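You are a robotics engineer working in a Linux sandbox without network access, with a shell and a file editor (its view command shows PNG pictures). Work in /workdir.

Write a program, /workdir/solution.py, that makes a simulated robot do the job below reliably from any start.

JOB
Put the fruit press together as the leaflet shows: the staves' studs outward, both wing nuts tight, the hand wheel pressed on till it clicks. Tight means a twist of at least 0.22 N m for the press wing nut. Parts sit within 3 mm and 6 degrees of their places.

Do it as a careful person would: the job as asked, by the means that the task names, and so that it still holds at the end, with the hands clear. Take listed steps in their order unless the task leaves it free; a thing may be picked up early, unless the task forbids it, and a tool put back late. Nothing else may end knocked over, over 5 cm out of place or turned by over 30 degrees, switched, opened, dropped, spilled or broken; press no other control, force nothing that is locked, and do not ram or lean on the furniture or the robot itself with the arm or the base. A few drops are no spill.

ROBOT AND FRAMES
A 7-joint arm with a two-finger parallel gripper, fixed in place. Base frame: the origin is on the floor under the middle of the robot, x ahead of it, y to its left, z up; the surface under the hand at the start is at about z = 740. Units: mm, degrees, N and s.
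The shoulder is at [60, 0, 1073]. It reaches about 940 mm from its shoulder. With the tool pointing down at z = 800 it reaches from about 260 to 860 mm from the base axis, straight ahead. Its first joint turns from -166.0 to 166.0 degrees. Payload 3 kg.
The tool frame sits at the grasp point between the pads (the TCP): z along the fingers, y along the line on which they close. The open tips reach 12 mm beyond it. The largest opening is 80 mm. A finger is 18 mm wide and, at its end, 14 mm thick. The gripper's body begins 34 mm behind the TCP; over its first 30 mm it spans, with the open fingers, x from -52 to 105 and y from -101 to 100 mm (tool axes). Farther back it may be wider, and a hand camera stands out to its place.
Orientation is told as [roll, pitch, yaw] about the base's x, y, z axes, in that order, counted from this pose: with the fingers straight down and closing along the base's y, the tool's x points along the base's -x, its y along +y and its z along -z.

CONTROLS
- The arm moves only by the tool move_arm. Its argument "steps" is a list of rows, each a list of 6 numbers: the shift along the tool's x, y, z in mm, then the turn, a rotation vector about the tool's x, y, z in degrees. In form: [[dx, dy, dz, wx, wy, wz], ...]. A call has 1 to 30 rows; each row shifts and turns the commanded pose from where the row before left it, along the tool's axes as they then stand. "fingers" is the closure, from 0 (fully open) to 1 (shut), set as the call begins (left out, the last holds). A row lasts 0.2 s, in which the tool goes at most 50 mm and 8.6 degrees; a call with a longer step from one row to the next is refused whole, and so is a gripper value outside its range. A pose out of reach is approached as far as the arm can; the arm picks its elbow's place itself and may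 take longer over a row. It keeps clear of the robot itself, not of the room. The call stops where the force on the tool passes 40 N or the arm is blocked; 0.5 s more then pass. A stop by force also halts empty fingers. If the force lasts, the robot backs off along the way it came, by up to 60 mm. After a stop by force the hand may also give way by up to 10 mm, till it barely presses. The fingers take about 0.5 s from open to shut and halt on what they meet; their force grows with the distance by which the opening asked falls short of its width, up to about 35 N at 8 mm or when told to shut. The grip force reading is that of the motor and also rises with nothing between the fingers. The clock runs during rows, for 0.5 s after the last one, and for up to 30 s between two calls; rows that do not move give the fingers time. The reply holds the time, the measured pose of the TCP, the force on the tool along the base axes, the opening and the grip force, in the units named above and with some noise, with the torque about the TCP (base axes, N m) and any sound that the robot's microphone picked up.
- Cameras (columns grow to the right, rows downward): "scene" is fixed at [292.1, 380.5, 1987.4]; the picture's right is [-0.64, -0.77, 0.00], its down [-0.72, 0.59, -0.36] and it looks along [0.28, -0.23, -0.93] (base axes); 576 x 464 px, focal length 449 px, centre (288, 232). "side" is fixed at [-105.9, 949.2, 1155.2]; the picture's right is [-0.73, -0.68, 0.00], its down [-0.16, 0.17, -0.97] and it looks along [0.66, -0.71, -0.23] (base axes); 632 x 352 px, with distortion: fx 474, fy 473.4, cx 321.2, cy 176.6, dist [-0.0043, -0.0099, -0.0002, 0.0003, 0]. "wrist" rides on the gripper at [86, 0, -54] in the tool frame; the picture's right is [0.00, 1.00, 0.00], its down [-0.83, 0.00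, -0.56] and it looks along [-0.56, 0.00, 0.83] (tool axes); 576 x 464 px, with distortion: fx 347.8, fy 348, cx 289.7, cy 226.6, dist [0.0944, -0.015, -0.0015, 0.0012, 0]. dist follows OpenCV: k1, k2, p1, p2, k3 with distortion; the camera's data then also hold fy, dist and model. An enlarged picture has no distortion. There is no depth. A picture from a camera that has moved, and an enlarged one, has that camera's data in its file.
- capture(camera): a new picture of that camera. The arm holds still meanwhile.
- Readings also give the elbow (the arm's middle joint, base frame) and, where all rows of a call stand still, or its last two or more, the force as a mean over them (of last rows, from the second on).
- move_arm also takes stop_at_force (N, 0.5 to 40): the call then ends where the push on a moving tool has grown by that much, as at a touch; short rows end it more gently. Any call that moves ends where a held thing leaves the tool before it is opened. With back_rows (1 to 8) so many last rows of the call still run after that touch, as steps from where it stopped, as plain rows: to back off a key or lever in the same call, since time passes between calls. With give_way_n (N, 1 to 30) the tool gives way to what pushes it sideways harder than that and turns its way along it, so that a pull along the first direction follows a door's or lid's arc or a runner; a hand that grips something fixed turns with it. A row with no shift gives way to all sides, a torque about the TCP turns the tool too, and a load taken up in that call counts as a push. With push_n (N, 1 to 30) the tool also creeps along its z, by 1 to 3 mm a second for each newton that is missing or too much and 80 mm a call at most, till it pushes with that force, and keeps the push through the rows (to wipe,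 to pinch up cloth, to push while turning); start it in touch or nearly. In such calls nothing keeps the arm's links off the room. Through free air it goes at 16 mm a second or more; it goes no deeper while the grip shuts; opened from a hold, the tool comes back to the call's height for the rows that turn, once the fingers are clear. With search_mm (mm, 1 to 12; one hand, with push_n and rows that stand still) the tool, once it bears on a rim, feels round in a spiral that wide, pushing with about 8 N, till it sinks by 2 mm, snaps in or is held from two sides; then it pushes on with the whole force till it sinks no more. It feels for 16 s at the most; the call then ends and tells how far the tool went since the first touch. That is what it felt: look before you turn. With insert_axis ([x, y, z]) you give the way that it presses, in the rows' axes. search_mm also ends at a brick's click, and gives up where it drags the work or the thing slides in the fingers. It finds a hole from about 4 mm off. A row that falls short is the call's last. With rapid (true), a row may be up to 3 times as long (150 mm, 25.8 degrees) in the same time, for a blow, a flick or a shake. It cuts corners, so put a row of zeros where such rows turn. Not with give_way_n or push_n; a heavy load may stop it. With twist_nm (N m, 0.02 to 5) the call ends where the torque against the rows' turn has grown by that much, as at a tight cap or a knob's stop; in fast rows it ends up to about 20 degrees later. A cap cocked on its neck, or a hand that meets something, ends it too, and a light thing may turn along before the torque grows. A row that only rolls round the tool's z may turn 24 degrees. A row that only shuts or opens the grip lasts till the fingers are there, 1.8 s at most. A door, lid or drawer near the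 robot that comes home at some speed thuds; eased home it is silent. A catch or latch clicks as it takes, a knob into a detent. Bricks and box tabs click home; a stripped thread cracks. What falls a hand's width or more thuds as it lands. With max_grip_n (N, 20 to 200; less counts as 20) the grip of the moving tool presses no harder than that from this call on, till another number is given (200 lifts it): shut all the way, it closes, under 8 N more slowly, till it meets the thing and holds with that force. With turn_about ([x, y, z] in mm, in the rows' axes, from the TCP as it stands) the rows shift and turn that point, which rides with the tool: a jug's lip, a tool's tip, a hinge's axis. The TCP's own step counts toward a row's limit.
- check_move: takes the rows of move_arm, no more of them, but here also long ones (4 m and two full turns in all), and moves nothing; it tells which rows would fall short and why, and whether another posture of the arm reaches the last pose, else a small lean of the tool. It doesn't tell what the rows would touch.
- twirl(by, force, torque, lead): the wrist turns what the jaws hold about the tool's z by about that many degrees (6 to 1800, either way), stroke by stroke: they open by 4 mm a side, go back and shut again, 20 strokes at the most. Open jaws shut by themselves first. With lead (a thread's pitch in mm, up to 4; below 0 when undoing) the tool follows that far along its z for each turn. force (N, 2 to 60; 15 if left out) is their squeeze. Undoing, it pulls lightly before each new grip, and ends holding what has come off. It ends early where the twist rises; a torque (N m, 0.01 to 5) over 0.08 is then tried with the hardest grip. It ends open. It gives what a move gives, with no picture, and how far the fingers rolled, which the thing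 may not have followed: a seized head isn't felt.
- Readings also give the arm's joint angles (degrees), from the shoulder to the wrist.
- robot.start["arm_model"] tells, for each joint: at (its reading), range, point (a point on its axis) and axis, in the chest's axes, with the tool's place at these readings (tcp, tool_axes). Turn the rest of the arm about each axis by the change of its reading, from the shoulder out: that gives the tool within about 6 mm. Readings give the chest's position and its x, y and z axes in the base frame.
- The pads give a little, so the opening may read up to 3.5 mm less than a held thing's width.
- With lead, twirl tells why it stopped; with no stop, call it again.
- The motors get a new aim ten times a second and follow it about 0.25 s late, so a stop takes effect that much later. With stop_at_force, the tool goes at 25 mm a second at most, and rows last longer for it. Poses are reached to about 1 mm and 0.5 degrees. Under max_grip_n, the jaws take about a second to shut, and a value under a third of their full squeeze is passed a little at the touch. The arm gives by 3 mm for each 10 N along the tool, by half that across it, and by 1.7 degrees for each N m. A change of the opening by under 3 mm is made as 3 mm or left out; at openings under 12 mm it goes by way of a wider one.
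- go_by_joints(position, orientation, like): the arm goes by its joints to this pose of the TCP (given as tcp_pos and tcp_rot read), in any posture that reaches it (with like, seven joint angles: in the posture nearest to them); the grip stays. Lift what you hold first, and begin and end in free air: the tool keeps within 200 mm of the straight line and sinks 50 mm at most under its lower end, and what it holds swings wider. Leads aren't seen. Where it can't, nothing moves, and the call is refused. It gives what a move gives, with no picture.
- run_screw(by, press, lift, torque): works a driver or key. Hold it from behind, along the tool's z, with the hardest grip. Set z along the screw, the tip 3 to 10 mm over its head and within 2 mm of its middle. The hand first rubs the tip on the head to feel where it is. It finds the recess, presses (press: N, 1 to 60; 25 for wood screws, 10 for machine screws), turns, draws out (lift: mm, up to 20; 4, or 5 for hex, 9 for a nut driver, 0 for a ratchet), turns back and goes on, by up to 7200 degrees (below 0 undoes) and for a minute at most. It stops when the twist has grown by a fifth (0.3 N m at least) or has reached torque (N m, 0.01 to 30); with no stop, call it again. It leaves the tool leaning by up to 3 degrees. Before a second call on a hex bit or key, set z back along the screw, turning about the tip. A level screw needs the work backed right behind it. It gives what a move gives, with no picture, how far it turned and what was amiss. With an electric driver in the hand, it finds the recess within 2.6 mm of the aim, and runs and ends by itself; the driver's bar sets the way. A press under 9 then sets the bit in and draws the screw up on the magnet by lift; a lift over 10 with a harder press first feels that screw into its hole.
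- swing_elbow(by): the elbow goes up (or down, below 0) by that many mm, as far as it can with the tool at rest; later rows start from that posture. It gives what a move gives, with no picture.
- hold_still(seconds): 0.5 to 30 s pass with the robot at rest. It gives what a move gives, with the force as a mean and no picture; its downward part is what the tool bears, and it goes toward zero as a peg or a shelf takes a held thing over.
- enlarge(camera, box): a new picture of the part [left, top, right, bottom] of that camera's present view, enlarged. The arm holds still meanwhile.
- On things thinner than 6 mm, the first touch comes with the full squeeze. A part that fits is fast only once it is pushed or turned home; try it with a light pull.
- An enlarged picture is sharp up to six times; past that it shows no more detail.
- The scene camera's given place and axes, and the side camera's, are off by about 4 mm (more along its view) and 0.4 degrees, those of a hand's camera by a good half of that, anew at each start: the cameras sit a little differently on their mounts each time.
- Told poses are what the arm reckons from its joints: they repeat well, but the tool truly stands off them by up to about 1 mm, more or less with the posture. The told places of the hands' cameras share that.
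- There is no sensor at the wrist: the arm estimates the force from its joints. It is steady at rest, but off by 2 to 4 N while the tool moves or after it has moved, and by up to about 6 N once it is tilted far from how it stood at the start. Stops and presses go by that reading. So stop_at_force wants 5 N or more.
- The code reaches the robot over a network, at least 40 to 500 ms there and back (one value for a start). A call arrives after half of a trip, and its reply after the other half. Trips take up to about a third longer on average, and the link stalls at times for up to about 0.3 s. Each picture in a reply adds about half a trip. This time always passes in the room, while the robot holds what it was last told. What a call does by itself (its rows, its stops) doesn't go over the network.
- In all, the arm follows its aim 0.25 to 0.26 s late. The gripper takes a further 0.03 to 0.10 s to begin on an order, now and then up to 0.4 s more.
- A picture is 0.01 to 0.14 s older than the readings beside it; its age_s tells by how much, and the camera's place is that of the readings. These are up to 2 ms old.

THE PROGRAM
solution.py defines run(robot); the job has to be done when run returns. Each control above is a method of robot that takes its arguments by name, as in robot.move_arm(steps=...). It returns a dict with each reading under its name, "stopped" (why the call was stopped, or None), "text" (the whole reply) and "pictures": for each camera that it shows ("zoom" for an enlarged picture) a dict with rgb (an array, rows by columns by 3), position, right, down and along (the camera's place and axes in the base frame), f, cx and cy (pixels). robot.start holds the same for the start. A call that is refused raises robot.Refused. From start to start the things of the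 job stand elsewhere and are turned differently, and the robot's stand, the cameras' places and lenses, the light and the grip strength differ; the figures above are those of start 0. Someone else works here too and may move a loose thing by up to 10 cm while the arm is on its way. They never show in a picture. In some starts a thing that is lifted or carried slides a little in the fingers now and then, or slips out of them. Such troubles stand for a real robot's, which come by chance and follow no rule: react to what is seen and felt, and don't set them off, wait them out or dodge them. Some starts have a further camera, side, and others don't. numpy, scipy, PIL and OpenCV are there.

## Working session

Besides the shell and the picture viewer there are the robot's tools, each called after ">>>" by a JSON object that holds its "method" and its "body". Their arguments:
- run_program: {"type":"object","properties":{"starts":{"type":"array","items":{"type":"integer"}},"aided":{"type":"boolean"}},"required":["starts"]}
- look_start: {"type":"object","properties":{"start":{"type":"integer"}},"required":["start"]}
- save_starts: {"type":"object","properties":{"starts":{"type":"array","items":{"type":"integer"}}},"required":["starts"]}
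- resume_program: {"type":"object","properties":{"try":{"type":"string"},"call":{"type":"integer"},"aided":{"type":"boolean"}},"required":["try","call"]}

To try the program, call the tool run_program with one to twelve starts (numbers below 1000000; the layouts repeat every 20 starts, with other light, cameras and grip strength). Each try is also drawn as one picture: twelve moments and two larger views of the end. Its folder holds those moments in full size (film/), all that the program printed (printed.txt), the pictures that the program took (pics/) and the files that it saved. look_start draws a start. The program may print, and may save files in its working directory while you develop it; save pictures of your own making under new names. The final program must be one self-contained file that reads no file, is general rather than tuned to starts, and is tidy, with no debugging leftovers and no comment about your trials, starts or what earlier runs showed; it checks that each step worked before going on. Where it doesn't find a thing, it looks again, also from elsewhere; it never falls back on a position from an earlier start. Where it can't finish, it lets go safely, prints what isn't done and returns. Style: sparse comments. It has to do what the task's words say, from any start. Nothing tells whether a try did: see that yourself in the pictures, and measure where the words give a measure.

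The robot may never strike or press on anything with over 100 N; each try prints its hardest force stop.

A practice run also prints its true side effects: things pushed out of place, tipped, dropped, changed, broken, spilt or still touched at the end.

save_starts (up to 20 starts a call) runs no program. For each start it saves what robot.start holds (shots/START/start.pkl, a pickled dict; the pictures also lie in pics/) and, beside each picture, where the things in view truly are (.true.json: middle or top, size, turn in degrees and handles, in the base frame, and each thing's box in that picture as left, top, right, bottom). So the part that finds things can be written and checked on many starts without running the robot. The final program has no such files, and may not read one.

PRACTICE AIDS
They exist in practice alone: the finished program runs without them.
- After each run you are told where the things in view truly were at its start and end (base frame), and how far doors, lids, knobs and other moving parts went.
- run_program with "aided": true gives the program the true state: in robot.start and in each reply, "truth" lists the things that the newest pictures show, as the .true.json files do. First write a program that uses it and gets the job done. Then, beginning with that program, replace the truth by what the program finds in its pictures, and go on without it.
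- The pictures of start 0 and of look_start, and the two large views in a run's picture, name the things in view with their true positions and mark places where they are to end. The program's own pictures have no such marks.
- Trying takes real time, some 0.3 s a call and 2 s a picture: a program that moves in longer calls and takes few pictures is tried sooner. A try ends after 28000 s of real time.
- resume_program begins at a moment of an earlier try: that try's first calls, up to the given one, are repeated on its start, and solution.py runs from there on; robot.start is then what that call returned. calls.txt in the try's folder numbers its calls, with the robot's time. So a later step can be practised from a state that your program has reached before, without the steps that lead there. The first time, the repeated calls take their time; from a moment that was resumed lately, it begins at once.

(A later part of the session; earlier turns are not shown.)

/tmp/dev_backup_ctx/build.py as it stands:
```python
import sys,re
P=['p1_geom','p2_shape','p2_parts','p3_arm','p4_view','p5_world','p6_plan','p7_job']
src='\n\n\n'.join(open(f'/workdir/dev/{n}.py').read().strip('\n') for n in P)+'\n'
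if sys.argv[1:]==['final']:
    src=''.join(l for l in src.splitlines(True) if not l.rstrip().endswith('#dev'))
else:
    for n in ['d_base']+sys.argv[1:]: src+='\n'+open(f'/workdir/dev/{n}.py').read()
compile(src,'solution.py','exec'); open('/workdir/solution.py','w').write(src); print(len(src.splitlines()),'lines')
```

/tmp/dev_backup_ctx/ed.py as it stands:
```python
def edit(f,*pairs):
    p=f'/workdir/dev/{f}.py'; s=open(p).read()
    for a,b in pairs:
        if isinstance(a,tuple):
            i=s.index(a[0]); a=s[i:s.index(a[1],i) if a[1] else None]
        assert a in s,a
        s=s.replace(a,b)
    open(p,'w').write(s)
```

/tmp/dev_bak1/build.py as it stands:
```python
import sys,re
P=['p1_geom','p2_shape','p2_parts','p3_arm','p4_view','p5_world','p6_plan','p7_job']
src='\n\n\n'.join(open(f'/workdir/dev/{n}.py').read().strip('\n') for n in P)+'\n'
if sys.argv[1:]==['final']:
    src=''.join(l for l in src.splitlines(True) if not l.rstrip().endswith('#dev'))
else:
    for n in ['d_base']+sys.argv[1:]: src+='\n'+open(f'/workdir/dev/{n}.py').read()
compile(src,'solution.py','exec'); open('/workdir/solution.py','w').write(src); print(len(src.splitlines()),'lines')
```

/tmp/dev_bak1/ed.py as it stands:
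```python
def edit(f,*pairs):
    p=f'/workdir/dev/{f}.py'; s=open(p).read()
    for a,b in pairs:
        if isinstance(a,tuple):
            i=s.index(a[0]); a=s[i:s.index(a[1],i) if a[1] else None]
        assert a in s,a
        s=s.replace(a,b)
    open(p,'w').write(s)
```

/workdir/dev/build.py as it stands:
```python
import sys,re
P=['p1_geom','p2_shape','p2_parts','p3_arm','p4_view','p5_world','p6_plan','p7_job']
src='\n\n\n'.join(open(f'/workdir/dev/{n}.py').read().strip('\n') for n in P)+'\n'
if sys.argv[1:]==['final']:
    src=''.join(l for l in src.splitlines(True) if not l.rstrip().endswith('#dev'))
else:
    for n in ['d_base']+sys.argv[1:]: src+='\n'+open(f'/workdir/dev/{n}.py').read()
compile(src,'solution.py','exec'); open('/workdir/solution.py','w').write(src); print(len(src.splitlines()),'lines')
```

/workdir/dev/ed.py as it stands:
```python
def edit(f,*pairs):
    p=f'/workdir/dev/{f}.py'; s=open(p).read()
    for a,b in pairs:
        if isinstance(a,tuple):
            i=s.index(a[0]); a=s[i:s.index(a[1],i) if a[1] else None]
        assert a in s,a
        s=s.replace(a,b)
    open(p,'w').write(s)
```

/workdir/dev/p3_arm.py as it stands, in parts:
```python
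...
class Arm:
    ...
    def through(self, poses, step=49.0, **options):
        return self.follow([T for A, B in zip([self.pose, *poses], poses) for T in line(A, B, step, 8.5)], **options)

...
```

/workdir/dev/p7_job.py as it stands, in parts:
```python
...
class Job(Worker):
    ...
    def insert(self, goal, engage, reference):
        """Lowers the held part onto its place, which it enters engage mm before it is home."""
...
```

```bash
cd /workdir; cat dev/p3_arm.py dev/p5_world.py dev/p2_parts.py; python3 dev/build.py
```

```text
# ---------------------------------------------------------------- the arm

class Trouble(Exception):
    """The job can't go on."""


class Blocked(Trouble):
    """A move can't be made as planned."""


class Slip(Trouble):
    """The held part has left the fingers."""


class Kinematics:
    def __init__(self, start):
        model = start["arm_model"]
        chest = pose(start["chest position"], np.array(start["chest axes"]).T)
        self.at = np.array(model["at"], float)
        self.low, self.high = np.array(model["range"], float).T
        self.points = apply(chest, model["point"])
        self.axes = unit(np.array(model["axis"]) @ chest[:3, :3].T)
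        self.tool = chest @ pose(model["tcp"], np.array(model["tool_axes"]).T)
        self.cross = np.array([np.cross(np.eye(3), a) for a in self.axes])
        self.shoulder = self.points[0]

    def forward(self, q):
        """Tool poses, joint places and joint axes for rows of joint angles."""
        n = len(q)
        R, t = np.tile(np.eye(3), (n, 1, 1)), np.zeros((n, 3))
        points, axes = np.empty((n, 7, 3)), np.empty((n, 7, 3))
        a = np.radians(q - self.at)[:, :, None, None]
        steps = np.eye(3) + np.sin(a) * self.cross + (1 - np.cos(a)) * (self.cross @ self.cross)
        for i in range(7):
            points[:, i], axes[:, i] = R @ self.points[i] + t, R @ self.axes[i]
            R = R @ steps[:, i]
            t = points[:, i] - R @ self.points[i]
        T = np.tile(np.eye(4), (n, 1, 1))
        T[:, :3, :3], T[:, :3, 3] = R, t
        return T @ self.tool, points, axes

    def solve(self, q, goals, rounds, ease=1.0, spin=0.0):
        ease, q, busy = np.reshape(ease, (-1, 1)), np.array(q, float), np.arange(len(q))
        left = np.zeros(len(q))
        for _ in range(rounds):
            T, points, axes = self.forward(q[busy])
            turns = Rotation.from_matrix(goals[busy, :3, :3] @ T[:, :3, :3].transpose(0, 2, 1)).as_rotvec()
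            miss = np.hstack([(goals[busy, :3, 3] - T[:, :3, 3]) / 300, turns])
            J = ease * np.concatenate([np.cross(axes, T[:, None, :3, 3] - points) / 300, axes], axis=2)
            dq = np.degrees(ease * J @ np.linalg.solve(J.transpose(0, 2, 1) @ J + 1e-3 * np.eye(6), miss[..., None]))[..., 0]
            q[busy] = np.clip(q[busy] + dq / np.maximum(1, np.abs(dq).max(axis=1) / 25)[:, None], self.low - spin, self.high + spin)
            left[busy] = norm(miss)
            busy = busy[norm(miss) > 1e-3]
            if not len(busy):
                break
        return q, left < 3e-3

    def posture(self, goals, swivel=0):
        """Elbow-up joint angles for tool poses, and whether they reach them with room to spare."""
        goals = np.asarray(goals)
        azimuth = heading((goals[:, :3, 3] - 200 * goals[:, :3, 2] - self.shoulder).T)
        q = np.tile([0, 15 + 0.7 * abs(swivel), swivel, 100 - abs(swivel) / 2, 0, 60, 0.0], (len(goals), 1))
        q[:, 0], q[:, 6] = azimuth, azimuth - heading(goals[:, :3, 1].T) + 90
        q, ok = self.solve(q, goals, 16, ease=(1, 1, 0.1, 1, 1, 1, 1), spin=np.eye(7)[6] * 720)
        middle = (self.low[6] + self.high[6]) / 2
        q[:, 6] = middle + wrap(q[:, 6] - middle)
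        return q, ok & self.easy(q)

    def room(self, q):
        return np.minimum(q - self.low, self.high - q).min(-1)

    def easy(self, q):
        return (self.room(q) > 5) & (q[:, 3] > 32)

    def track(self, q, path):
        """The postures in which the arm follows a path, or None where it can't."""
        postures = []
        for T in path:
            (q,), (ok,) = self.solve(q[None], T[None], 8)
            if not ok:
                return None
            postures.append(q)
        return np.array(postures)

    def balls(self, q):
        """Centres of the ARM_BALLS for rows of joint angles."""
        T, points, axes = self.forward(q)
        wrist, back, side = points[:, 4], axes[:, 4] * np.sign(((points[:, 3] - points[:, 4]) * axes[:, 4]).sum(1))[:, None], axes[:, 5]
        out = T[:, :3, 3] - 210 * T[:, :3, 2] - wrist
        return np.stack([wrist + back * b + side * s + out * o for b, s, o, _ in ARM_BALLS], axis=1)

    def strays(self, q, other):
        """How far apart the wrist and the forearm are in two postures."""
        return norm(np.subtract(*self.balls(np.array([q, other]))))[:5].max()


def tool_pose(reading):
    return pose(reading["tcp_pos"], Rotation.from_euler("xyz", reading["tcp_rot"], degrees=True).as_matrix() @ DOWN)


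class Arm:
    """Moves the tool by poses in the base frame, always from where it is measured to be."""

    def __init__(self, robot):
        self.robot = robot
        self.kin, self.width, self.heard = Kinematics(robot.start), None, []
        self.note(robot.start)

    def note(self, reply):
        self.reply, self.pose, self.opening = reply, tool_pose(reply), reply["opening"]
        self.q, self.force = np.array(reply["joint angles"], float), np.array(reply["force"], float)
        self.heard += [line for line in reply["text"].splitlines() if line.startswith("heard")]
        if self.width and self.opening < self.width - min(3.5, 0.6 * self.width):
            self.width = None
            raise Slip("a part slipped")
        return not reply["stopped"] and "out of reach" not in reply["text"]

    def follow(self, path, opening=None, **options):
        """Runs through the poses, a row each, and tells whether the last one was reached."""
        if opening is not None:
            options["fingers"] = float(np.clip(1 - opening / 80, 0, 1))
        steps = [inv(A) @ B for A, B in zip([self.pose, *path], path)]
        rows = [[float(v) for v in (*step[:3, 3], *rotvec(step[:3, :3]))] for step in steps]
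        return all(self.note(self.robot.move_arm(steps=rows[i:i + 30], **options)) for i in range(0, len(rows), 30))

    def through(self, poses, step=49.0, **options):
        return self.follow([T for A, B in zip([self.pose, *poses], poses) for T in line(A, B, step, 8.5)], **options)

    def shift(self, by, step=49.0, **options):
        return self.through([moved(self.pose, by)], step, **options)

    def home_in(self, T, tip):
        """Brings the tool to T, and then a point that rides with it exactly over its place, sinking with each correction."""
        self.through([moved(T, Z * 2)], step=12)
        for lift in (1, 0):
            miss = apply(T, tip) - apply(self.pose, tip)
            say("home", miss, gap(self.pose, T)[1]) #dev
            if norm(miss[:2]) < 0.4:
                break
            self.shift(miss + Z * lift)

    def roll(self, by):
        """Turns the tool about its z axis."""
        n = int(abs(by) / 23) + 1
        return self.note(self.robot.move_arm(steps=[[0, 0, 0, 0, 0, float(by / n)]] * n))

    def rolled(self, centre):
        return heading((inv(centre) @ self.pose)[:, 0])

    def jump(self, T, q):
        angles = Rotation.from_matrix(T[:3, :3] @ DOWN).as_euler("xyz", degrees=True)
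        try:
            return self.note(self.robot.go_by_joints(position=T[:3, 3].tolist(), orientation=angles.tolist(), like=q.tolist()))
        except self.robot.Refused:
            return False

    def grip(self, opening):
        self.width = None
        self.follow([self.pose], opening, max_grip_n=60)
# ---------------------------------------------------------------- what stands where

UPRIGHT = np.eye(4)
ON_TABLE, ANYHOW = (12, 12, 1.5, 0.3, 0.3, 10), (12, 12, 12, 15, 15, 15)


def lying(length, height, roll=0):
    return pose((0, length / 2, height)) @ turn(X * 90) @ turn(Z * roll)


class Kind:
    """rests lists the poses in which it may be found, each with the turn after which it looks the same.

    least and near are the matches that count as a find from afar and from close by."""

    def __init__(self, name, shape, count, rests, doubt=ON_TABLE, least=0.4, near=0.3):
        self.name, self.shape, self.count, self.rests = name, shape, count, rests
        self.doubt, self.least, self.near = doubt, least, near


press = Kind("press", PRESS, 1, [(UPRIGHT, 360)])
leaflet = Kind("leaflet", LEAFLET, 1, [])
basket = Kind("basket", BASKET, 1, [])
rack = Kind("rack", RACK, 1, [(UPRIGHT, 360)], least=0.33)
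sleeve = Kind("sleeve", SLEEVE, 2, [(pose(Z * 4), 1), (lying(125, 11), 180)], (12, 12, 6, 4, 4, 10), 0.33)
yoke = Kind("yoke", YOKE, 1, [(UPRIGHT, 180)])
ring = Kind("ring", RING, 1, [(UPRIGHT, 45)], least=0.45)
hoop = Kind("hoop", HOOP, 1, [(UPRIGHT, 180)])
wheel = Kind("hand wheel", WHEEL, 1, [(UPRIGHT, 90)], least=0.33)
stave = Kind("stave", STAVE, 8, [(lying(100, z), 180) for z in (6, 20, 31)] + [(lying(100, 18, 90), 180), (pose(Z * 3), 180)], ANYHOW, 0.33, 0.42)
nut = Kind("wing nut", NUT, 2, [(lying(25, 9), 360), (UPRIGHT, 180)], (8, 8, 4, 10, 10, 10), 0.33)
LOOSE = [sleeve, yoke, ring, hoop, wheel, stave, nut]


class Thing:
    def __init__(self, kind, T):
        self.kind, self.shape, self.T = kind, kind.shape, T
        self.placed = self.known = False
        self.views, self.failed, self.trail = [], [], []

    @property
    def centre(self):
        return apply(self.T, self.shape.centre)


def stud_sign(T, views, others):
    """Up to 1 if brass shows where a stave's stud should be, down to -1 if it doesn't, and 0 if that place is hidden."""
    points, brass = apply(T, block((-3, 0, 3), (7, 8.2), (71.5, 74, 76))), []
    for view in views:
        shown = view.shows(points) & ~STAVE.hides(T, points, view.eye, STAVE.tinted)
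        for shape, place in others:
            shown &= ~shape.hides(place, points, view.eye)
        u, v = view.project(points[shown])[0].round().astype(int).T
        brass += list(view.camera.tinted(view.rgb[v, u], "brass"))
    return np.clip(3 * np.sum(brass) - len(brass), -len(brass), len(brass)) / max(len(brass), 14)


class World:
    def __init__(self, table):
        self.table = table
        self.things = []

    def all(self, kind):
        return [t for t in self.things if t.kind is kind]

    def loose(self):
        return [t for t in self.things if t.kind in LOOSE and not t.placed]

    @contextlib.contextmanager
    def supposing(self, gone, added=()):
        real = self.things
        self.things = [t for t in real if t not in gone] + list(added)
        try:
            yield
        finally:
            self.things = real

    def around(self, point, reach, *leave):
        return [t for t in self.things if t not in leave and norm(t.centre - point) < reach + t.shape.radius]

    def screens(self, point, *leave):
        return [(t.shape, t.T) for t in self.around(point, 220, *leave) if t.kind not in (leaflet, basket)]

    def taken(self, shape, T):
        """Whether a pose sinks into the table or into something already known."""
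        points = apply(T, shape.sparse)
        shared = points[:, 2] < self.table - 5
        for other in self.around(apply(T, shape.centre), shape.radius):
            local = apply(inv(other.T), points)
            shared |= within(other.shape.solids, local, -1.5)
            if other.kind is leaflet:
                shared |= (local[:, 0] > 0) & (np.abs(local[:, 1]) < 205)
        return shared.mean() > 0.33

    def seek(self, kind, views, middle, reach):
        """Adds the things of a kind that are missing and show in the views."""
        middle, shape = np.array([*middle[:2], self.table]), kind.shape
        while wanted := kind.count - len(self.all(kind)):
            known = [apply(t.T, (s.corners - s.centre) * (1.12 if t.kind is basket else 1) + s.centre)
                     for t in self.things if t.kind in (kind, basket, leaflet, yoke) for s in t.shape.solids]
            guesses = [g for rest, period in kind.rests for g in search(shape, rest, views, middle, reach, 2 * wanted + 3, (0, period), known)]
            found = []
            for score, T in sorted(guesses, key=lambda g: -g[0])[:6 * wanted + 6]:
                centre = apply(T, shape.centre)
                if score < 0.25 or self.taken(shape, T) or any(q > 0.55 and norm(apply(F, shape.centre) - centre) < 15 for q, F in found):
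                    continue
                T, quality = fit(shape, T, views, kind.doubt, (9, 6, 3, 1.5, 1), self.screens(centre))
                found.append((quality, T))
            best = max([q for q, _ in found if q > kind.least], default=1)
            for quality, T in sorted(found, key=lambda f: -f[0]):
                if quality > max(kind.least, 0.75 * best) and len(self.all(kind)) < kind.count and not self.taken(shape, T):
                    self.things.append(Thing(kind, T))
                    self.things[-1].q = quality #dev
            if kind.count - len(self.all(kind)) == wanted:
                return

    def refit(self, thing, view):
        """Follows a thing into a new view; tells whether it is still there."""
        shape, others = thing.shape, self.screens(thing.centre, thing)
        doubt = np.array(thing.kind.doubt) * (0.4, 0.4, 0.25, 0.4, 0.4, 0.4)
        starts = [thing.T @ turn(Z * roll) for roll in ((0, 16, -16) if thing.kind is nut else (0,))]
        T, quality = max((fit(shape, T, [view], doubt, (9, 6, 4, 2, 1), others) for T in starts), key=lambda f: f[1])
        say("refit", thing.kind.name, "%.2f" % quality, apply(T, shape.centre) - thing.centre, gap(T, thing.T)[1]) #dev
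        if quality < thing.kind.near:
            return False
        thing.views = thing.views[-2:] * bool(norm(apply(T, shape.centre) - thing.centre) < 5) + [view]
        thing.T = fit(shape, T, thing.views, doubt, (1.5, 0.8), others)[0]
        if thing.kind is stave:
            self.orient(thing, others)
        thing.known = True
        self.settle(thing, view.eye)
        return True

    def settle(self, thing, eye):
        """Moves a thing along the line of sight onto the table if it all but touches it, and out of the press and the rack."""
        ray, cloud = (eye - thing.centre) / (eye - thing.centre)[2], apply(thing.T, thing.shape.cloud)
        height = cloud[:, 2].min() - self.table
        for lift in np.arange(10.0) - height * (height < 3):
            if not any(within(t.shape.solids, apply(inv(t.T), cloud + ray * lift), 1.2).any() for t in self.all(press) + self.all(rack) if t is not thing):
                break
        else:
            lift = -height * (height < 3)
        thing.T = moved(thing.T, ray * lift)

    def orient(self, thing, others):
        """Tells a stave's top by its bevel, and its front by the stud."""
        trials = []
        for flip, bonus in (((0, 0, 0), 0.05 * thing.known), (X * 180, 0), (Y * 180, 0), (Z * 180, 0)):
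            T, quality = fit(STAVE, thing.T @ pose(Z * 50, rot(flip)) @ pose(Z * -50), thing.views, ANYHOW, (2, 1, 0.6), others)
            sunk = max(0, self.table - 1 - apply(T, STAVE.hull.corners)[:, 2].min())
            trials.append((quality + bonus + 0.35 * stud_sign(T, thing.views, others) - 0.03 * sunk - 0.08 * (T[2, 2] < -0.95), T))
        thing.T = max(trials, key=lambda t: t[0])[1]
        say('orient', np.array([t[0] for t in trials]) * 100, stud_sign(thing.T, thing.views, others)) #dev

    def seek_backdrop(self, kind, views):
        """The leaflet and the basket face the same way as the press."""
        base = self.all(press)[0].T
        facing = heading(base[:, 0])
        guesses = search(kind.shape, UPRIGHT, views, base[:3, 3], 700, 20, (facing - 12, facing + 14), eye=(-400, 0, 500))
        for score, T in guesses:
            if score > 0.2 and apply(inv(base), T[:3, 3])[0] > 120 and not self.taken(kind.shape, T):
                self.things.append(Thing(kind, T))
                self.things[-1].q = score #dev
                return


# ---------------------------------------------------------------- the parts (origin under the middle, z up)

POSTS = [(0, -112), (0, 112)]
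POST_TOP, SLOT_RADIUS = 208.3, 57.2
RING_SEAT, STAVE_SEAT, HOOP_SEAT, SLEEVE_SEAT, YOKE_SEAT, NUT_SEAT, WHEEL_SEAT = 40.0, 44.0, 121.5, 52.4, 150.7, 192.7, 231.5
BENCH = (-350, 100), (-580, 580)  # well within the table top, from the press that is screwed to it
O = (0, 0)

PRESS = Shape(
    [lathe([(88, 32), (88, 38.5)], 32), *wall([(82.8, 38), (87.8, 38), (87.8, 49.4), (82.8, 49.4)], 32),
     *[lathe([(14.2, 11), (14.2, 50.3)], at=at) for at in POSTS], *around(block(7, (86, 100), (30, 44)), 2),
     block((-121, -85), 4.5, (22, 38))],
    [block(95, 135, (0, 11.3)), lathe([(52.7, 38), (52.7, 44.2), (49.6, 48.9)], 8),
     *[lathe([(4, 50), (4, POST_TOP - 1), (3, POST_TOP)], 16, at) for at in POSTS]],
    [(5, 12.3, (x, y), 1) for x in (-80.5, 80.5) for y in (-121, 121)], "red", 4)

_wedge = np.array([rot(Z * 22.5) @ (a, -w, z) for w, z in ((18.2, 0), (18.2, 20), (19.2, 22)) for a in (52.45, 62)])
RING = Shape(wall([(48.75, 0), (52.45, 0), (52.45, 20), (51.55, 22), (48.75, 22)])
             + wall([(62, 0), (65.6, 0), (65.6, 22), (63, 22), (62, 20)])
             + around(np.vstack([_wedge, _wedge * (1, -1, 1), [(67.1, 0, 0), (67.1, 0, 22)]]), 8))
STAVE = Shape([stack([(16.5, 4.5, 0), (18, 4.5, 1.7), (18, 4.5, 95.3), (15.2, 1.6, 100)])],
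              [block(4.8, (4, 9), (70, 77.5))], tint="wood", step=2)
HOOP = Shape(wall([(62.5, 0), (66.3, 0), (66.3, 18), (62.5, 18)]) + around(block((69, 96), 3.8, (0, 18)), 2))
SLEEVE = Shape([lathe([(11, 0), (11, 125)])], marks=[(5, 125, O, 1)], tint="black")
YOKE = Shape([block(126, 13, (27, 42)), lathe([(16, 20), (16, 48.6)])],
             [lathe([(47, 0), (47, 12)], 32), lathe([(6, 10), (6, 76.5)], 12), lathe([(8.7, 76), (8.7, 80.5)], 16),
              stack([(4.5, 4.5, 80), (4.5, 4.5, 96.5), (3.4, 3.4, 98.6)])],
             [(4.5, 42, (x, 0), 1) for x in (-112, 112)], "red")
_wing = np.array([(x, y, z) for x, z in ((7, 2), (21.5, 11.3), (21.5, 22), (15.8, 24.8), (7, 12.1)) for y in (-2.5, 2.5)])
NUT = Shape([lathe([(9, 0), (9, 12)]), *around(_wing, 2)], marks=[(4.3, 12, O, 1), (4.3, 0, O, -1)], tint="brass", step=1.5)
WHEEL = Shape([*wall([(35.8, 0), (44.8, 0), (44.8, 7.5), (35.8, 7.5)], 24), *around(block((10, 38), 3, (0, 6)), 4),
               stack([(12.3, 12.3, 0), (12.3, 12.3, 26.5), (9.5, 9.5, 30)])], tint="black")

_pocket = around(block((6, 11.6), 25.3, (7, 28.3)), 2) + around(block(11.6, (19.6, 25.3), (7, 28.3)), 2)
RACK = Shape([block((-173, 25), 119.5, (0, 8))] + [p + (x, 56.9 * k, 0) for p in _pocket for x in (-125, -65) for k in (-1.5, -0.5, 0.5, 1.5)],
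             tint="brown", step=5)
LEAFLET = Shape([np.array([(x, y, z) for x, z in ((0, 0), (160, 263), (165, 260), (5, 0)) for y in (-205, 205)])], tint="paper", step=10)
BASKET = Shape([stack([(102, 152, 0), (120, 170, 138)])], tint="wicker", step=10)


# Balls that cover the wrist and the forearm: back from the wrist, along its axis, share of the way to the flange, radius.
ARM_BALLS = [(0, -3, 0, 54), (0, 38, 0, 55), (0, 80, 0, 54), (0, 0, 0.5, 55), (52, 78, 0, 43), (100, 72, 0, 46),
             (150, 45, 0, 60), (210, 5, 0, 62), (270, 0, 0, 62), (330, 0, 0, 65)]


def hand(opening):
    """The gripper's solids in the tool frame; the fingers come first."""
    g = opening / 2
    finger = np.vstack([block(9, (g, g + 14), (12, -8)), block(10.5, (g, g + 27), (-36,))])
    camera = np.array([(x, y, z) for x, z in ((105, -44), (92, -46), (70, -60), (30, -95), (30, -112), (108, -112)) for y in (-14, 14)])
    return around(finger, 2) + [stack([(19, 102, -34), (19, 102, -64), (30, 104, -100), (32, 104, -132)]), camera,
                                block((-52, 0), 17, (-112, -43)), lathe([(50, -130), (50, -275), (38, -297)], 12), block((0, 90), 26, (-156, -105))]


1795 lines
```

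>>> {"method": "run_program", "body": {"starts": [7,2,9,5], "aided": true}}

```text
start 7: the program ran to its end; ended at 21 s after 16 calls; force stops 0; side effects: none; picture: runs/028_start7/film.png
truly, at the start (base frame, mm): stave ring middle [429.0, 23.0, 751.0], turned 143.0 degrees; basket stave middle [585.0, 545.0, 746.0], turned -94.0 degrees; basket stave middle [472.0, 289.0, 746.0], turned 5.0 degrees; basket stave middle [662.0, 315.0, 776.0], turned -84.0 degrees; basket stave middle [644.0, 250.0, 754.0], turned 99.0 degrees; basket stave middle [509.0, 422.0, 747.0], turned 76.0 degrees; basket stave middle [559.0, 310.0, 798.0], turned -150.0 degrees; basket stave middle [570.0, 236.0, 753.0], turned 26.0 degrees; basket stave middle [869.0, 57.0, 746.0], turned 40.0 degrees; basket hoop middle [742.0, -200.0, 749.0], turned -174.0 degrees; press yoke middle [812.0, 363.0, 789.0], turned -88.0 degrees; post sleeve middle [715.0, 435.0, 810.0], turned -90.0 degrees; post sleeve middle [716.0, 335.0, 810.0], turned -90.0 degrees; press wing nut middle [535.0, -155.0, 749.0], turned 39.0 degrees; press wing nut middle [424.0, -273.0, 749.0], turned -109.0 degrees; hand wheel middle [799.0, -415.0, 755.0], turned 17.0 degrees
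truly, at the end (base frame, mm): stave ring middle [429.0, 23.0, 751.0], turned 143.0 degrees; basket stave middle [585.0, 545.0, 746.0], turned -94.0 degrees; basket stave middle [472.0, 289.0, 746.0], turned 5.0 degrees; basket stave middle [662.0, 315.0, 776.0], turned -84.0 degrees; basket stave middle [644.0, 250.0, 754.0], turned 99.0 degrees; basket stave middle [509.0, 422.0, 747.0], turned 76.0 degrees; basket stave middle [559.0, 310.0, 798.0], turned -150.0 degrees; basket stave middle [570.0, 236.0, 753.0], turned 26.0 degrees; basket stave middle [869.0, 57.0, 746.0], turned 40.0 degrees; basket hoop middle [742.0, -200.0, 749.0], turned -174.0 degrees; press yoke middle [812.0, 363.0, 789.0], turned -88.0 degrees; post sleeve middle [715.0, 435.0, 810.0], turned -90.0 degrees; post sleeve middle [716.0, 335.0, 810.0], turned -90.0 degrees; press wing nut middle [535.0, -155.0, 749.0], turned 39.0 degrees; press wing nut middle [424.0, -273.0, 749.0], turned -109.0 degrees; hand wheel middle [799.0, -415.0, 755.0], turned 17.0 degrees
EXC ^^^^^^^^^^^^^^^^^^^^^^^^^^^^^^^^^^^^^^^^^^^^^^^^^^^^^^^^^^^^^^^^
  File "solution.py", line 1297, in go
    there = arm.through(up + (up[-1:] + across) * by_rows) and by_rows
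                             ~~~~~~~~~~~~~~~~~~~^~~~~~~~~
TypeError: can't multiply sequence by non-int of type 'numpy.bool'

start 2: the program ran to its end; ended at 23 s after 16 calls; force stops 0; side effects: none; picture: runs/028_start2/film.png
truly, at the start (base frame, mm): stave ring middle [453.0, -140.0, 751.0], turned -15.0 degrees; basket stave middle [564.0, 488.0, 746.0], turned 52.0 degrees; basket stave middle [500.0, 342.0, 746.0], turned 85.0 degrees; basket stave middle [465.0, 223.0, 746.0], turned -92.0 degrees; basket stave middle [546.0, -6.0, 790.0], turned 170.0 degrees; basket stave middle [550.0, 199.0, 754.0], turned -6.0 degrees; basket stave middle [914.0, 124.0, 746.0], turned -154.0 degrees; basket stave middle [699.0, 189.0, 754.0], turned 26.0 degrees; basket stave middle [500.0, 93.0, 746.0], turned -68.0 degrees; basket hoop middle [750.0, -275.0, 749.0], turned -177.0 degrees; press yoke middle [812.0, 270.0, 789.0], turned -87.0 degrees; post sleeve middle [715.0, 335.0, 810.0], turned -90.0 degrees; post sleeve middle [715.0, 235.0, 810.0], turned -90.0 degrees; press wing nut middle [573.0, -360.0, 749.0], turned -138.0 degrees; press wing nut middle [475.0, -326.0, 749.0], turned 115.0 degrees; hand wheel middle [748.0, -464.0, 755.0], turned -1.0 degrees
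truly, at the end (base frame, mm): stave ring middle [453.0, -140.0, 751.0], turned -15.0 degrees; basket stave middle [564.0, 488.0, 746.0], turned 52.0 degrees; basket stave middle [500.0, 342.0, 746.0], turned 85.0 degrees; basket stave middle [465.0, 223.0, 746.0], turned -92.0 degrees; basket stave middle [546.0, -6.0, 790.0], turned 170.0 degrees; basket stave middle [550.0, 199.0, 754.0], turned -6.0 degrees; basket stave middle [914.0, 124.0, 746.0], turned -154.0 degrees; basket stave middle [699.0, 189.0, 754.0], turned 26.0 degrees; basket stave middle [500.0, 93.0, 746.0], turned -68.0 degrees; basket hoop middle [750.0, -275.0, 749.0], turned -177.0 degrees; press yoke middle [812.0, 270.0, 789.0], turned -87.0 degrees; post sleeve middle [715.0, 335.0, 810.0], turned -90.0 degrees; post sleeve middle [715.0, 235.0, 810.0], turned -90.0 degrees; press wing nut middle [573.0, -360.0, 749.0], turned -138.0 degrees; press wing nut middle [475.0, -326.0, 749.0], turned 115.0 degrees; hand wheel middle [748.0, -464.0, 755.0], turned -1.0 degrees
EXC ^^^^^^^^^^^^^^^^^^^^^^^^^^^^^^^^^^^^^^^^^^^^^^^^^^^^^^^^^^^^^^^^
  File "solution.py", line 1297, in go
    there = arm.through(up + (up[-1:] + across) * by_rows) and by_rows
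                             ~~~~~~~~~~~~~~~~~~~^~~~~~~~~
TypeError: can't multiply sequence by non-int of type 'numpy.bool'

start 9: the program ran to its end; ended at 24 s after 16 calls; force stops 0; side effects: none; picture: runs/028_start9/film.png
truly, at the start (base frame, mm): stave ring middle [506.0, 92.0, 751.0], turned 95.0 degrees; basket stave middle [552.0, 469.0, 755.0], turned -4.0 degrees; basket stave middle [727.0, 309.0, 748.0], turned 96.0 degrees; basket stave middle [449.0, 234.0, 746.0], turned 180.0 degrees; basket stave middle [552.0, 412.0, 765.0], turned -19.0 degrees; basket stave middle [385.0, 466.0, 746.0], turned -28.0 degrees; basket stave middle [534.0, 305.0, 747.0], turned 50.0 degrees; basket stave middle [688.0, 609.0, 746.0], turned -73.0 degrees; basket stave middle [874.0, 222.0, 746.0], turned 102.0 degrees; basket hoop middle [780.0, -122.0, 749.0], turned -1.0 degrees; press yoke middle [825.0, 420.0, 789.0], turned -90.0 degrees; post sleeve middle [715.0, 485.0, 810.0], turned -90.0 degrees; post sleeve middle [715.0, 385.0, 810.0], turned -90.0 degrees; press wing nut middle [627.0, -223.0, 749.0], turned 179.0 degrees; press wing nut middle [644.0, -294.0, 749.0], turned -52.0 degrees; hand wheel middle [590.0, -77.0, 755.0], turned -134.0 degrees
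truly, at the end (base frame, mm): stave ring middle [506.0, 92.0, 751.0], turned 95.0 degrees; basket stave middle [552.0, 469.0, 755.0], turned -4.0 degrees; basket stave middle [727.0, 309.0, 748.0], turned 96.0 degrees; basket stave middle [449.0, 234.0, 746.0], turned 180.0 degrees; basket stave middle [552.0, 412.0, 765.0], turned -19.0 degrees; basket stave middle [385.0, 466.0, 746.0], turned -28.0 degrees; basket stave middle [534.0, 305.0, 747.0], turned 50.0 degrees; basket stave middle [688.0, 609.0, 746.0], turned -73.0 degrees; basket stave middle [874.0, 222.0, 746.0], turned 102.0 degrees; basket hoop middle [780.0, -122.0, 749.0], turned -1.0 degrees; press yoke middle [825.0, 420.0, 789.0], turned -90.0 degrees; post sleeve middle [715.0, 485.0, 810.0], turned -90.0 degrees; post sleeve middle [715.0, 385.0, 810.0], turned -90.0 degrees; press wing nut middle [627.0, -223.0, 749.0], turned 179.0 degrees; press wing nut middle [644.0, -294.0, 749.0], turned -52.0 degrees; hand wheel middle [590.0, -77.0, 755.0], turned -134.0 degrees
EXC ^^^^^^^^^^^^^^^^^^^^^^^^^^^^^^^^^^^^^^^^^^^^^^^^^^^^^^^^^^^^^^^^
  File "solution.py", line 1297, in go
    there = arm.through(up + (up[-1:] + across) * by_rows) and by_rows
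                             ~~~~~~~~~~~~~~~~~~~^~~~~~~~~
TypeError: can't multiply sequence by non-int of type 'numpy.bool'

start 5: the program ran to its end; ended at 24 s after 16 calls; force stops 0; side effects: none; picture: runs/028_start5/film.png
truly, at the start (base frame, mm): stave ring middle [396.0, -82.0, 751.0], turned 81.0 degrees; basket stave middle [733.0, 363.0, 748.0], turned 10.0 degrees; basket stave middle [425.0, 120.0, 746.0], turned 59.0 degrees; basket stave middle [854.0, 91.0, 746.0], turned 14.0 degrees; basket stave middle [555.0, 194.0, 747.0], turned -7.0 degrees; basket stave middle [507.0, 472.0, 756.0], turned 118.0 degrees; basket stave middle [628.0, 211.0, 761.0], turned 175.0 degrees; basket stave middle [706.0, 523.0, 750.0], turned 163.0 degrees; basket stave middle [542.0, 544.0, 749.0], turned 158.0 degrees; basket hoop middle [778.0, -134.0, 749.0], turned -90.0 degrees; press yoke middle [825.0, 370.0, 789.0], turned -90.0 degrees; post sleeve middle [690.0, 461.0, 810.0], turned -92.0 degrees; post sleeve middle [687.0, 361.0, 810.0], turned -92.0 degrees; press wing nut middle [535.0, -301.0, 749.0], turned -73.0 degrees; press wing nut middle [535.0, 20.0, 749.0], turned 54.0 degrees; hand wheel middle [754.0, -412.0, 755.0], turned 168.0 degrees
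truly, at the end (base frame, mm): stave ring middle [396.0, -82.0, 751.0], turned 81.0 degrees; basket stave middle [733.0, 363.0, 748.0], turned 10.0 degrees; basket stave middle [425.0, 120.0, 746.0], turned 59.0 degrees; basket stave middle [854.0, 91.0, 746.0], turned 14.0 degrees; basket stave middle [555.0, 194.0, 747.0], turned -7.0 degrees; basket stave middle [507.0, 472.0, 756.0], turned 118.0 degrees; basket stave middle [628.0, 211.0, 761.0], turned 175.0 degrees; basket stave middle [706.0, 523.0, 750.0], turned 163.0 degrees; basket stave middle [542.0, 544.0, 749.0], turned 158.0 degrees; basket hoop middle [778.0, -134.0, 749.0], turned -90.0 degrees; press yoke middle [825.0, 370.0, 789.0], turned -90.0 degrees; post sleeve middle [690.0, 461.0, 810.0], turned -92.0 degrees; post sleeve middle [687.0, 361.0, 810.0], turned -92.0 degrees; press wing nut middle [535.0, -301.0, 749.0], turned -73.0 degrees; press wing nut middle [535.0, 20.0, 749.0], turned 54.0 degrees; hand wheel middle [754.0, -412.0, 755.0], turned 168.0 degrees
EXC ^^^^^^^^^^^^^^^^^^^^^^^^^^^^^^^^^^^^^^^^^^^^^^^^^^^^^^^^^^^^^^^^
  File "solution.py", line 1297, in go
    there = arm.through(up + (up[-1:] + across) * by_rows) and by_rows
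                             ~~~~~~~~~~~~~~~~~~~^~~~~~~~~
TypeError: can't multiply sequence by non-int of type 'numpy.bool'
```

```bash
cd /workdir; python3 - <<'E'
import sys; sys.path.insert(0,'dev')
from ed import edit
edit('p7_job',("there = arm.through(up + (up[-1:] + across) * by_rows) and by_rows","there = arm.through(up + across if by_rows else up) and by_rows"))
E
python3 dev/build.py
```

```text
1795 lines
```

>>> {"method": "run_program", "body": {"starts": [7], "aided": true}}

```text
start 7: the program ran to its end; ended at 1242 s after 860 calls; force stops 0; side effects: none; picture: runs/029_start7/film.png
truly, at the start (base frame, mm): stave ring middle [429.0, 23.0, 751.0], turned 143.0 degrees; basket stave middle [585.0, 545.0, 746.0], turned -94.0 degrees; basket stave middle [472.0, 289.0, 746.0], turned 5.0 degrees; basket stave middle [662.0, 315.0, 776.0], turned -84.0 degrees; basket stave middle [644.0, 250.0, 754.0], turned 99.0 degrees; basket stave middle [509.0, 422.0, 747.0], turned 76.0 degrees; basket stave middle [559.0, 310.0, 798.0], turned -150.0 degrees; basket stave middle [570.0, 236.0, 753.0], turned 26.0 degrees; basket stave middle [869.0, 57.0, 746.0], turned 40.0 degrees; basket hoop middle [742.0, -200.0, 749.0], turned -174.0 degrees; press yoke middle [812.0, 363.0, 789.0], turned -88.0 degrees; post sleeve middle [715.0, 435.0, 810.0], turned -90.0 degrees; post sleeve middle [716.0, 335.0, 810.0], turned -90.0 degrees; press wing nut middle [535.0, -155.0, 749.0], turned 39.0 degrees; press wing nut middle [424.0, -273.0, 749.0], turned -109.0 degrees; hand wheel middle [799.0, -415.0, 755.0], turned 17.0 degrees
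truly, at the end (base frame, mm): stave ring middle [690.0, 100.0, 791.0], turned -180.0 degrees; basket stave middle [713.0, 155.0, 834.0], turned 158.0 degrees; basket stave middle [745.0, 76.0, 834.0], turned 68.0 degrees; basket stave middle [667.0, 44.0, 834.0], turned -23.0 degrees; basket stave middle [668.0, 154.0, 834.0], turned -157.0 degrees; basket stave middle [713.0, 44.0, 834.0], turned 22.0 degrees; basket stave middle [746.0, 122.0, 834.0], turned 113.0 degrees; basket stave middle [635.0, 122.0, 834.0], turned -112.0 degrees; basket stave middle [635.0, 76.0, 834.0], turned -68.0 degrees; basket hoop middle [691.0, 98.0, 871.0], turned -90.0 degrees; press yoke middle [691.0, 100.0, 939.0], turned -90.0 degrees; post sleeve middle [690.0, 212.0, 855.0], turned -147.0 degrees; post sleeve middle [689.0, -12.0, 855.0], turned -144.0 degrees; press wing nut middle [690.0, -12.0, 945.0], turned 167.0 degrees; press wing nut middle [690.0, 212.0, 945.0], turned 5.0 degrees; hand wheel middle [691.0, 100.0, 986.0], turned 0.0 degrees
The press is put together.
```

```bash
cd /workdir; grep -c . runs/029_start7/log.txt; grep "STEP\|MOVE\|DRAG\|BLOCK\|SLIP\|LOST\|jump\|leant\|END\|push\|stroke\|PUT" runs/029_start7/log.txt | tr -s ' ' | cut -c1-130 | head -90; tail -5 runs/029_start7/printed.txt; ls runs/029_start7
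```

```text
558
67 c23 p11 jump False False 1.05 None
76 c26 p12 jump False False 2.65 None
76 c27 p13 MOVE stave [559.1 309.4 798.1] cost 3.8 w 9 G [ 0. 0. 91.5] [ 0. 0. -1.] z [-0. -0. -1.] -> [342.6 567.6 740.3] [0. 0. 
79 c28 p13 jump False False 3.95 None
89 c36 p14 jump False False 1.61 None
95 c42 p15 STEP stave ring
103 c43 p15 jump False False 1.94 None
103 c44 p16 MOVE ring [428.8 20.9 751.2] cost 3.4 w 16.85 G [ 51.4 -25.3 25.9] [-0.1 -0.2 -1. ] z [-0. -0.2 -1. ] -> [690.6 98.8 7
106 c45 p16 jump False False 1.43 None
116 c53 p17 jump False False 2.63 None
124 c60 p19 STEP stave 1
124 c60 p19 MOVE stave [340.4 569.2 790. ] cost 2.1 w 9 G [ 2.4 0. 93.9] [ 0.3 0. -0.9] z [ 0.2 0.2 -0.9] -> [743.4 120.7 783.9] [
130 c62 p19 jump False False 1.62 None
143 c70 p20 jump False False 2.29 None
153 c79 p22 STEP stave 2
160 c82 p23 MOVE stave [472.9 287.4 745.7] cost 8.0 w 36 G [ 0. -9.4 49. ] [ 0. 0.9 -0.5] z [-0. 0.4 -0.9] -> [390.7 271.4 740.3] 
165 c83 p23 jump False False 2.15 None
177 c91 p24 jump False False 1.68 None
183 c97 p25 MOVE stave [390.7 269.1 790. ] cost 2.3 w 9 G [ 2.4 0. 93.9] [ 0.3 0. -0.9] z [-0.3 0. -0.9] -> [743.4 76.9 783.9] [0.
200 c106 p26 jump False False 1.47 None
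209 c115 p28 STEP stave 3
214 c117 p28 jump False False 1.31 None
216 c119 p29 MOVE stave [586.3 544. 745.6] cost 6.5 w 36 G [ 0. -9.5 88.5] [ 0. 0.8 -0.6] z [ 0.6 -0. -0.8] -> [392.9 269.1 740.3]
230 c128 p30 jump False False 3.05 None
237 c134 p31 MOVE stave [390.8 268.8 790. ] cost 3.4 w 9 G [-2.4 0. 93.9] [-0.3 0. -0.9] z [-0. -0.3 -0.9] -> [712.5 151.7 784. ] 
253 c143 p32 jump False False 1.23 None
261 c150 p34 STEP stave 4
265 c152 p34 jump False False 1.21 None
266 c154 p35 MOVE stave [868.8 56.3 746.3] cost 5.7 w 36 G [ 0. -11.5 36. ] [0. 1. 0.] z [ 0.1 -0.1 -1. ] -> [ 375.3 -395.4 749.5]
280 c163 p36 jump False False 2.12 None
288 c171 p38 MOVE stave [ 341.2 -430. 745.6] cost 5.7 w 36 G [ 0. -9.1 89.9] [ 0. 0.6 -0.8] z [ 0.5 0.5 -0.7] -> [ 337.7 -430.8 74
290 c172 p38 jump False False 2.11 None
308 c184 p40 MOVE stave [ 339.7 -430.1 790. ] cost 3.0 w 9 G [ 0. 0. 91.5] [ 0. 0. -1.] z [ 0. 0. -1.] -> [712.4 46. 784. ] [0. 0.
313 c187 p41 LOST stave [ 339.7 -430.1 790. ]
323 c192 p43 jump False False 1.81 None
324 c194 p44 MOVE stave [511.2 421.5 747.2] cost 9.0 w 36 G [ 0. -11.4 47.6] [ 0. 0.9 -0.3] z [-0.2 0.1 -1. ] -> [389.2 370.7 740.
328 c195 p44 jump False False 2.42 None
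340 c203 p45 jump False False 1.25 None
346 c209 p46 MOVE stave [390.8 369.7 790. ] cost 1.8 w 9 G [ 0. 0. 91.5] [ 0. 0. -1.] z [ 0. 0. -1.] -> [712.4 46. 784. ] [0. 0. 1
363 c218 p47 jump False False 1.85 None
373 c227 p49 STEP stave 5
378 c230 p50 MOVE stave [662.7 313.6 776. ] cost 9.2 w 36 G [ 0. 11.6 8.1] [ 0. -0.6 0.8] z [ 0.4 0.1 -0.9] -> [355.4 404.5 744.8]
382 c231 p50 jump False False 2.33 None
400 c244 p52 MOVE stave [645.8 249. 756.3] cost 6.2 w 36 G [ 0. -7.9 25.7] [0. 1. 0.2] z [ 0.1 -0.1 -1. ] -> [305.6 508.8 749.3] [
427 c259 p54 jump False False 0.99 None
427 c260 p55 MOVE stave [339.4 542.2 745.5] cost 6.7 w 36 G [ 0. -9.1 51.9] [ 0. 0.6 -0.8] z [-0.5 -0.5 -0.7] -> [342.6 542.6 740.
443 c269 p56 jump False False 2.00 None
449 c275 p57 MOVE stave [341.1 543.9 790. ] cost 1.8 w 9 G [ 0. 0. 91.5] [ 0. 0. -1.] z [ 0. 0. -1.] -> [668.7 151.7 784. ] [0. 0.
465 c284 p58 jump False False 1.78 None
475 c293 p60 STEP stave 6
479 c295 p60 jump False False 2.57 None
480 c297 p61 MOVE stave [390.3 367.3 746.9] cost 8.5 w 36 G [ 0. 11.4 85.6] [ 0. -0.9 -0.3] z [-0.2 0.2 -0.9] -> [392.4 367.6 740.
498 c306 p62 jump False False 1.52 None
504 c312 p63 MOVE stave [391.1 369.3 790. ] cost 3.0 w 9 G [-1. 0. 94.4] [-0.5 0. -0.9] z [-0.4 -0.4 -0.9] -> [668.6 46. 784. ] [0
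528 c328 p66 STEP stave 7
532 c331 p67 MOVE stave [571. 234.8 754.4] cost 2.5 w 36 G [ 0. -7.9 79.7] [0. 1. 0.2] z [ 0.2 -0.2 -1. ] -> [380.4 379.5 749.3] [
537 c333 p67 jump False False 0.77 None
556 c348 p70 MOVE stave [415.8 343.9 745.6] cost 6.7 w 36 G [ 0. -9.1 89.9] [ 0. 0.6 -0.8] z [-0.5 0.5 -0.7] -> [417.4 342.5 740.3
576 c357 p71 jump False False 1.64 None
581 c363 p72 MOVE stave [416.1 344.8 790. ] cost 2.8 w 9 G [-3.7 0. 92.9] [-0.2 0. -1. ] z [-0.1 -0.1 -1. ] -> [637.7 120.8 784.1]
587 c366 p73 LOST stave [416.1 344.8 790. ]
594 c372 p76 MOVE stave [382.1 375.6 747.4] cost 5.0 w 36 G [ 0. -9.1 89.9] [ 0. 0.6 -0.8] z [ 0.5 -0.5 -0.7] -> [367.4 392.6 740.
614 c386 p78 MOVE stave [365.7 394.9 790. ] cost 2.9 w 9 G [-3.7 0. 92.9] [-0.2 0. -1. ] z [-0.1 -0.1 -1. ] -> [637.7 120.8 784.1]
637 c402 p81 STEP stave 8
642 c404 p81 jump False False 0.34 None
643 c406 p82 MOVE stave [ 279.4 -430.4 748.4] cost 10.0 w 36 G [ 0. 11.4 47.6] [ 0. -0.9 -0.3] z [ 0.4 0. -0.9] -> [ 337.7 -430.8 
647 c407 p82 jump False False 0.88 None
648 c409 p83 MOVE stave [ 279.1 -430.3 747.4] cost 8.6 w 36 G [ 0. 11.4 85.6] [ 0. -0.9 -0.3] z [ 0.3 0. -0.9] -> [ 337.7 -430.8 7
662 c418 p84 jump False False 1.77 None
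668 c424 p85 MOVE stave [ 339.5 -431.1 790. ] cost 2.6 w 9 G [-2.4 0. 93.9] [-0.3 0. -0.9] z [ 0. 0.3 -0.9] -> [637.7 77. 784.1] [
683 c433 p86 jump False False 1.02 None
692 c442 p88 STEP hoop
695 c444 p88 jump False False 0.73 None
697 c446 p89 MOVE hoop [ 742. -201. 749.1] cost 1.8 w 7.60 G [-83. 0. 14.5] [ 0. 0. -1.] z [ 0. 0. -1.] -> [690.7 98.9 861.5] [0. 
699 c447 p89 jump False False 1.91 None
710 c455 p90 jump False False 0.55 None
719 c464 p92 STEP sleeve 1
722 c465 p92 jump False False 4.62 None
722 c466 p93 MOVE sleeve [716.6 334. 810.6] cost 4.2 w 22 G [ 0. 0. 128.] [ 0. 0. -1.] z [-0. -0. -1.] -> [690.5 -13.2 792.4] [0. 
757 c485 p96 STEP sleeve 2
761 c487 p96 jump False False 0.38 None
763 c489 p97 MOVE sleeve [716.3 435.2 810.3] cost 4.7 w 22 G [ 0. 0. 128.] [ 0. 0. -1.] z [-0. 0. -1.] -> [690.7 210.8 792.4] [0. 
766 c490 p97 jump False False 2.36 None
797 c507 p100 STEP yoke
800 c509 p100 jump False False 0.61 None
800 c510 p101 MOVE yoke [813.1 362.4 789.3] cost 3.1 w 9 G [ 0. -2.4 96.9] [ 0. -0.3 -0.9] z [ 0.3 0. -0.9] -> [690.7 98.9 890.7] 
825 c526 p104 STEP wing nut 1
830 c529 p105 MOVE wing nut [ 534.4 -156.8 749. ] cost 8.9 w 43 G [ 0. 7.3 18.5] [ 0. -0.8 -0.6] z [-0.4 0.5 -0.8] -> [ 536.9 -184
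833 c530 p105 jump False False 2.12 None
846 c538 p106 jump False False 0.94 None
The press is put together.
calls.txt
ck115.pkl
ck150.pkl
ck227.pkl
ck293.pkl
ck328.pkl
ck402.pkl
ck442.pkl
ck464.pkl
ck485.pkl
ck507.pkl
ck526.pkl
ck60.pkl
ck681.pkl
ck79.pkl
ck836.pkl
ck859.pkl
film
film.png
log.txt
pics
printed.txt
solution.py
```

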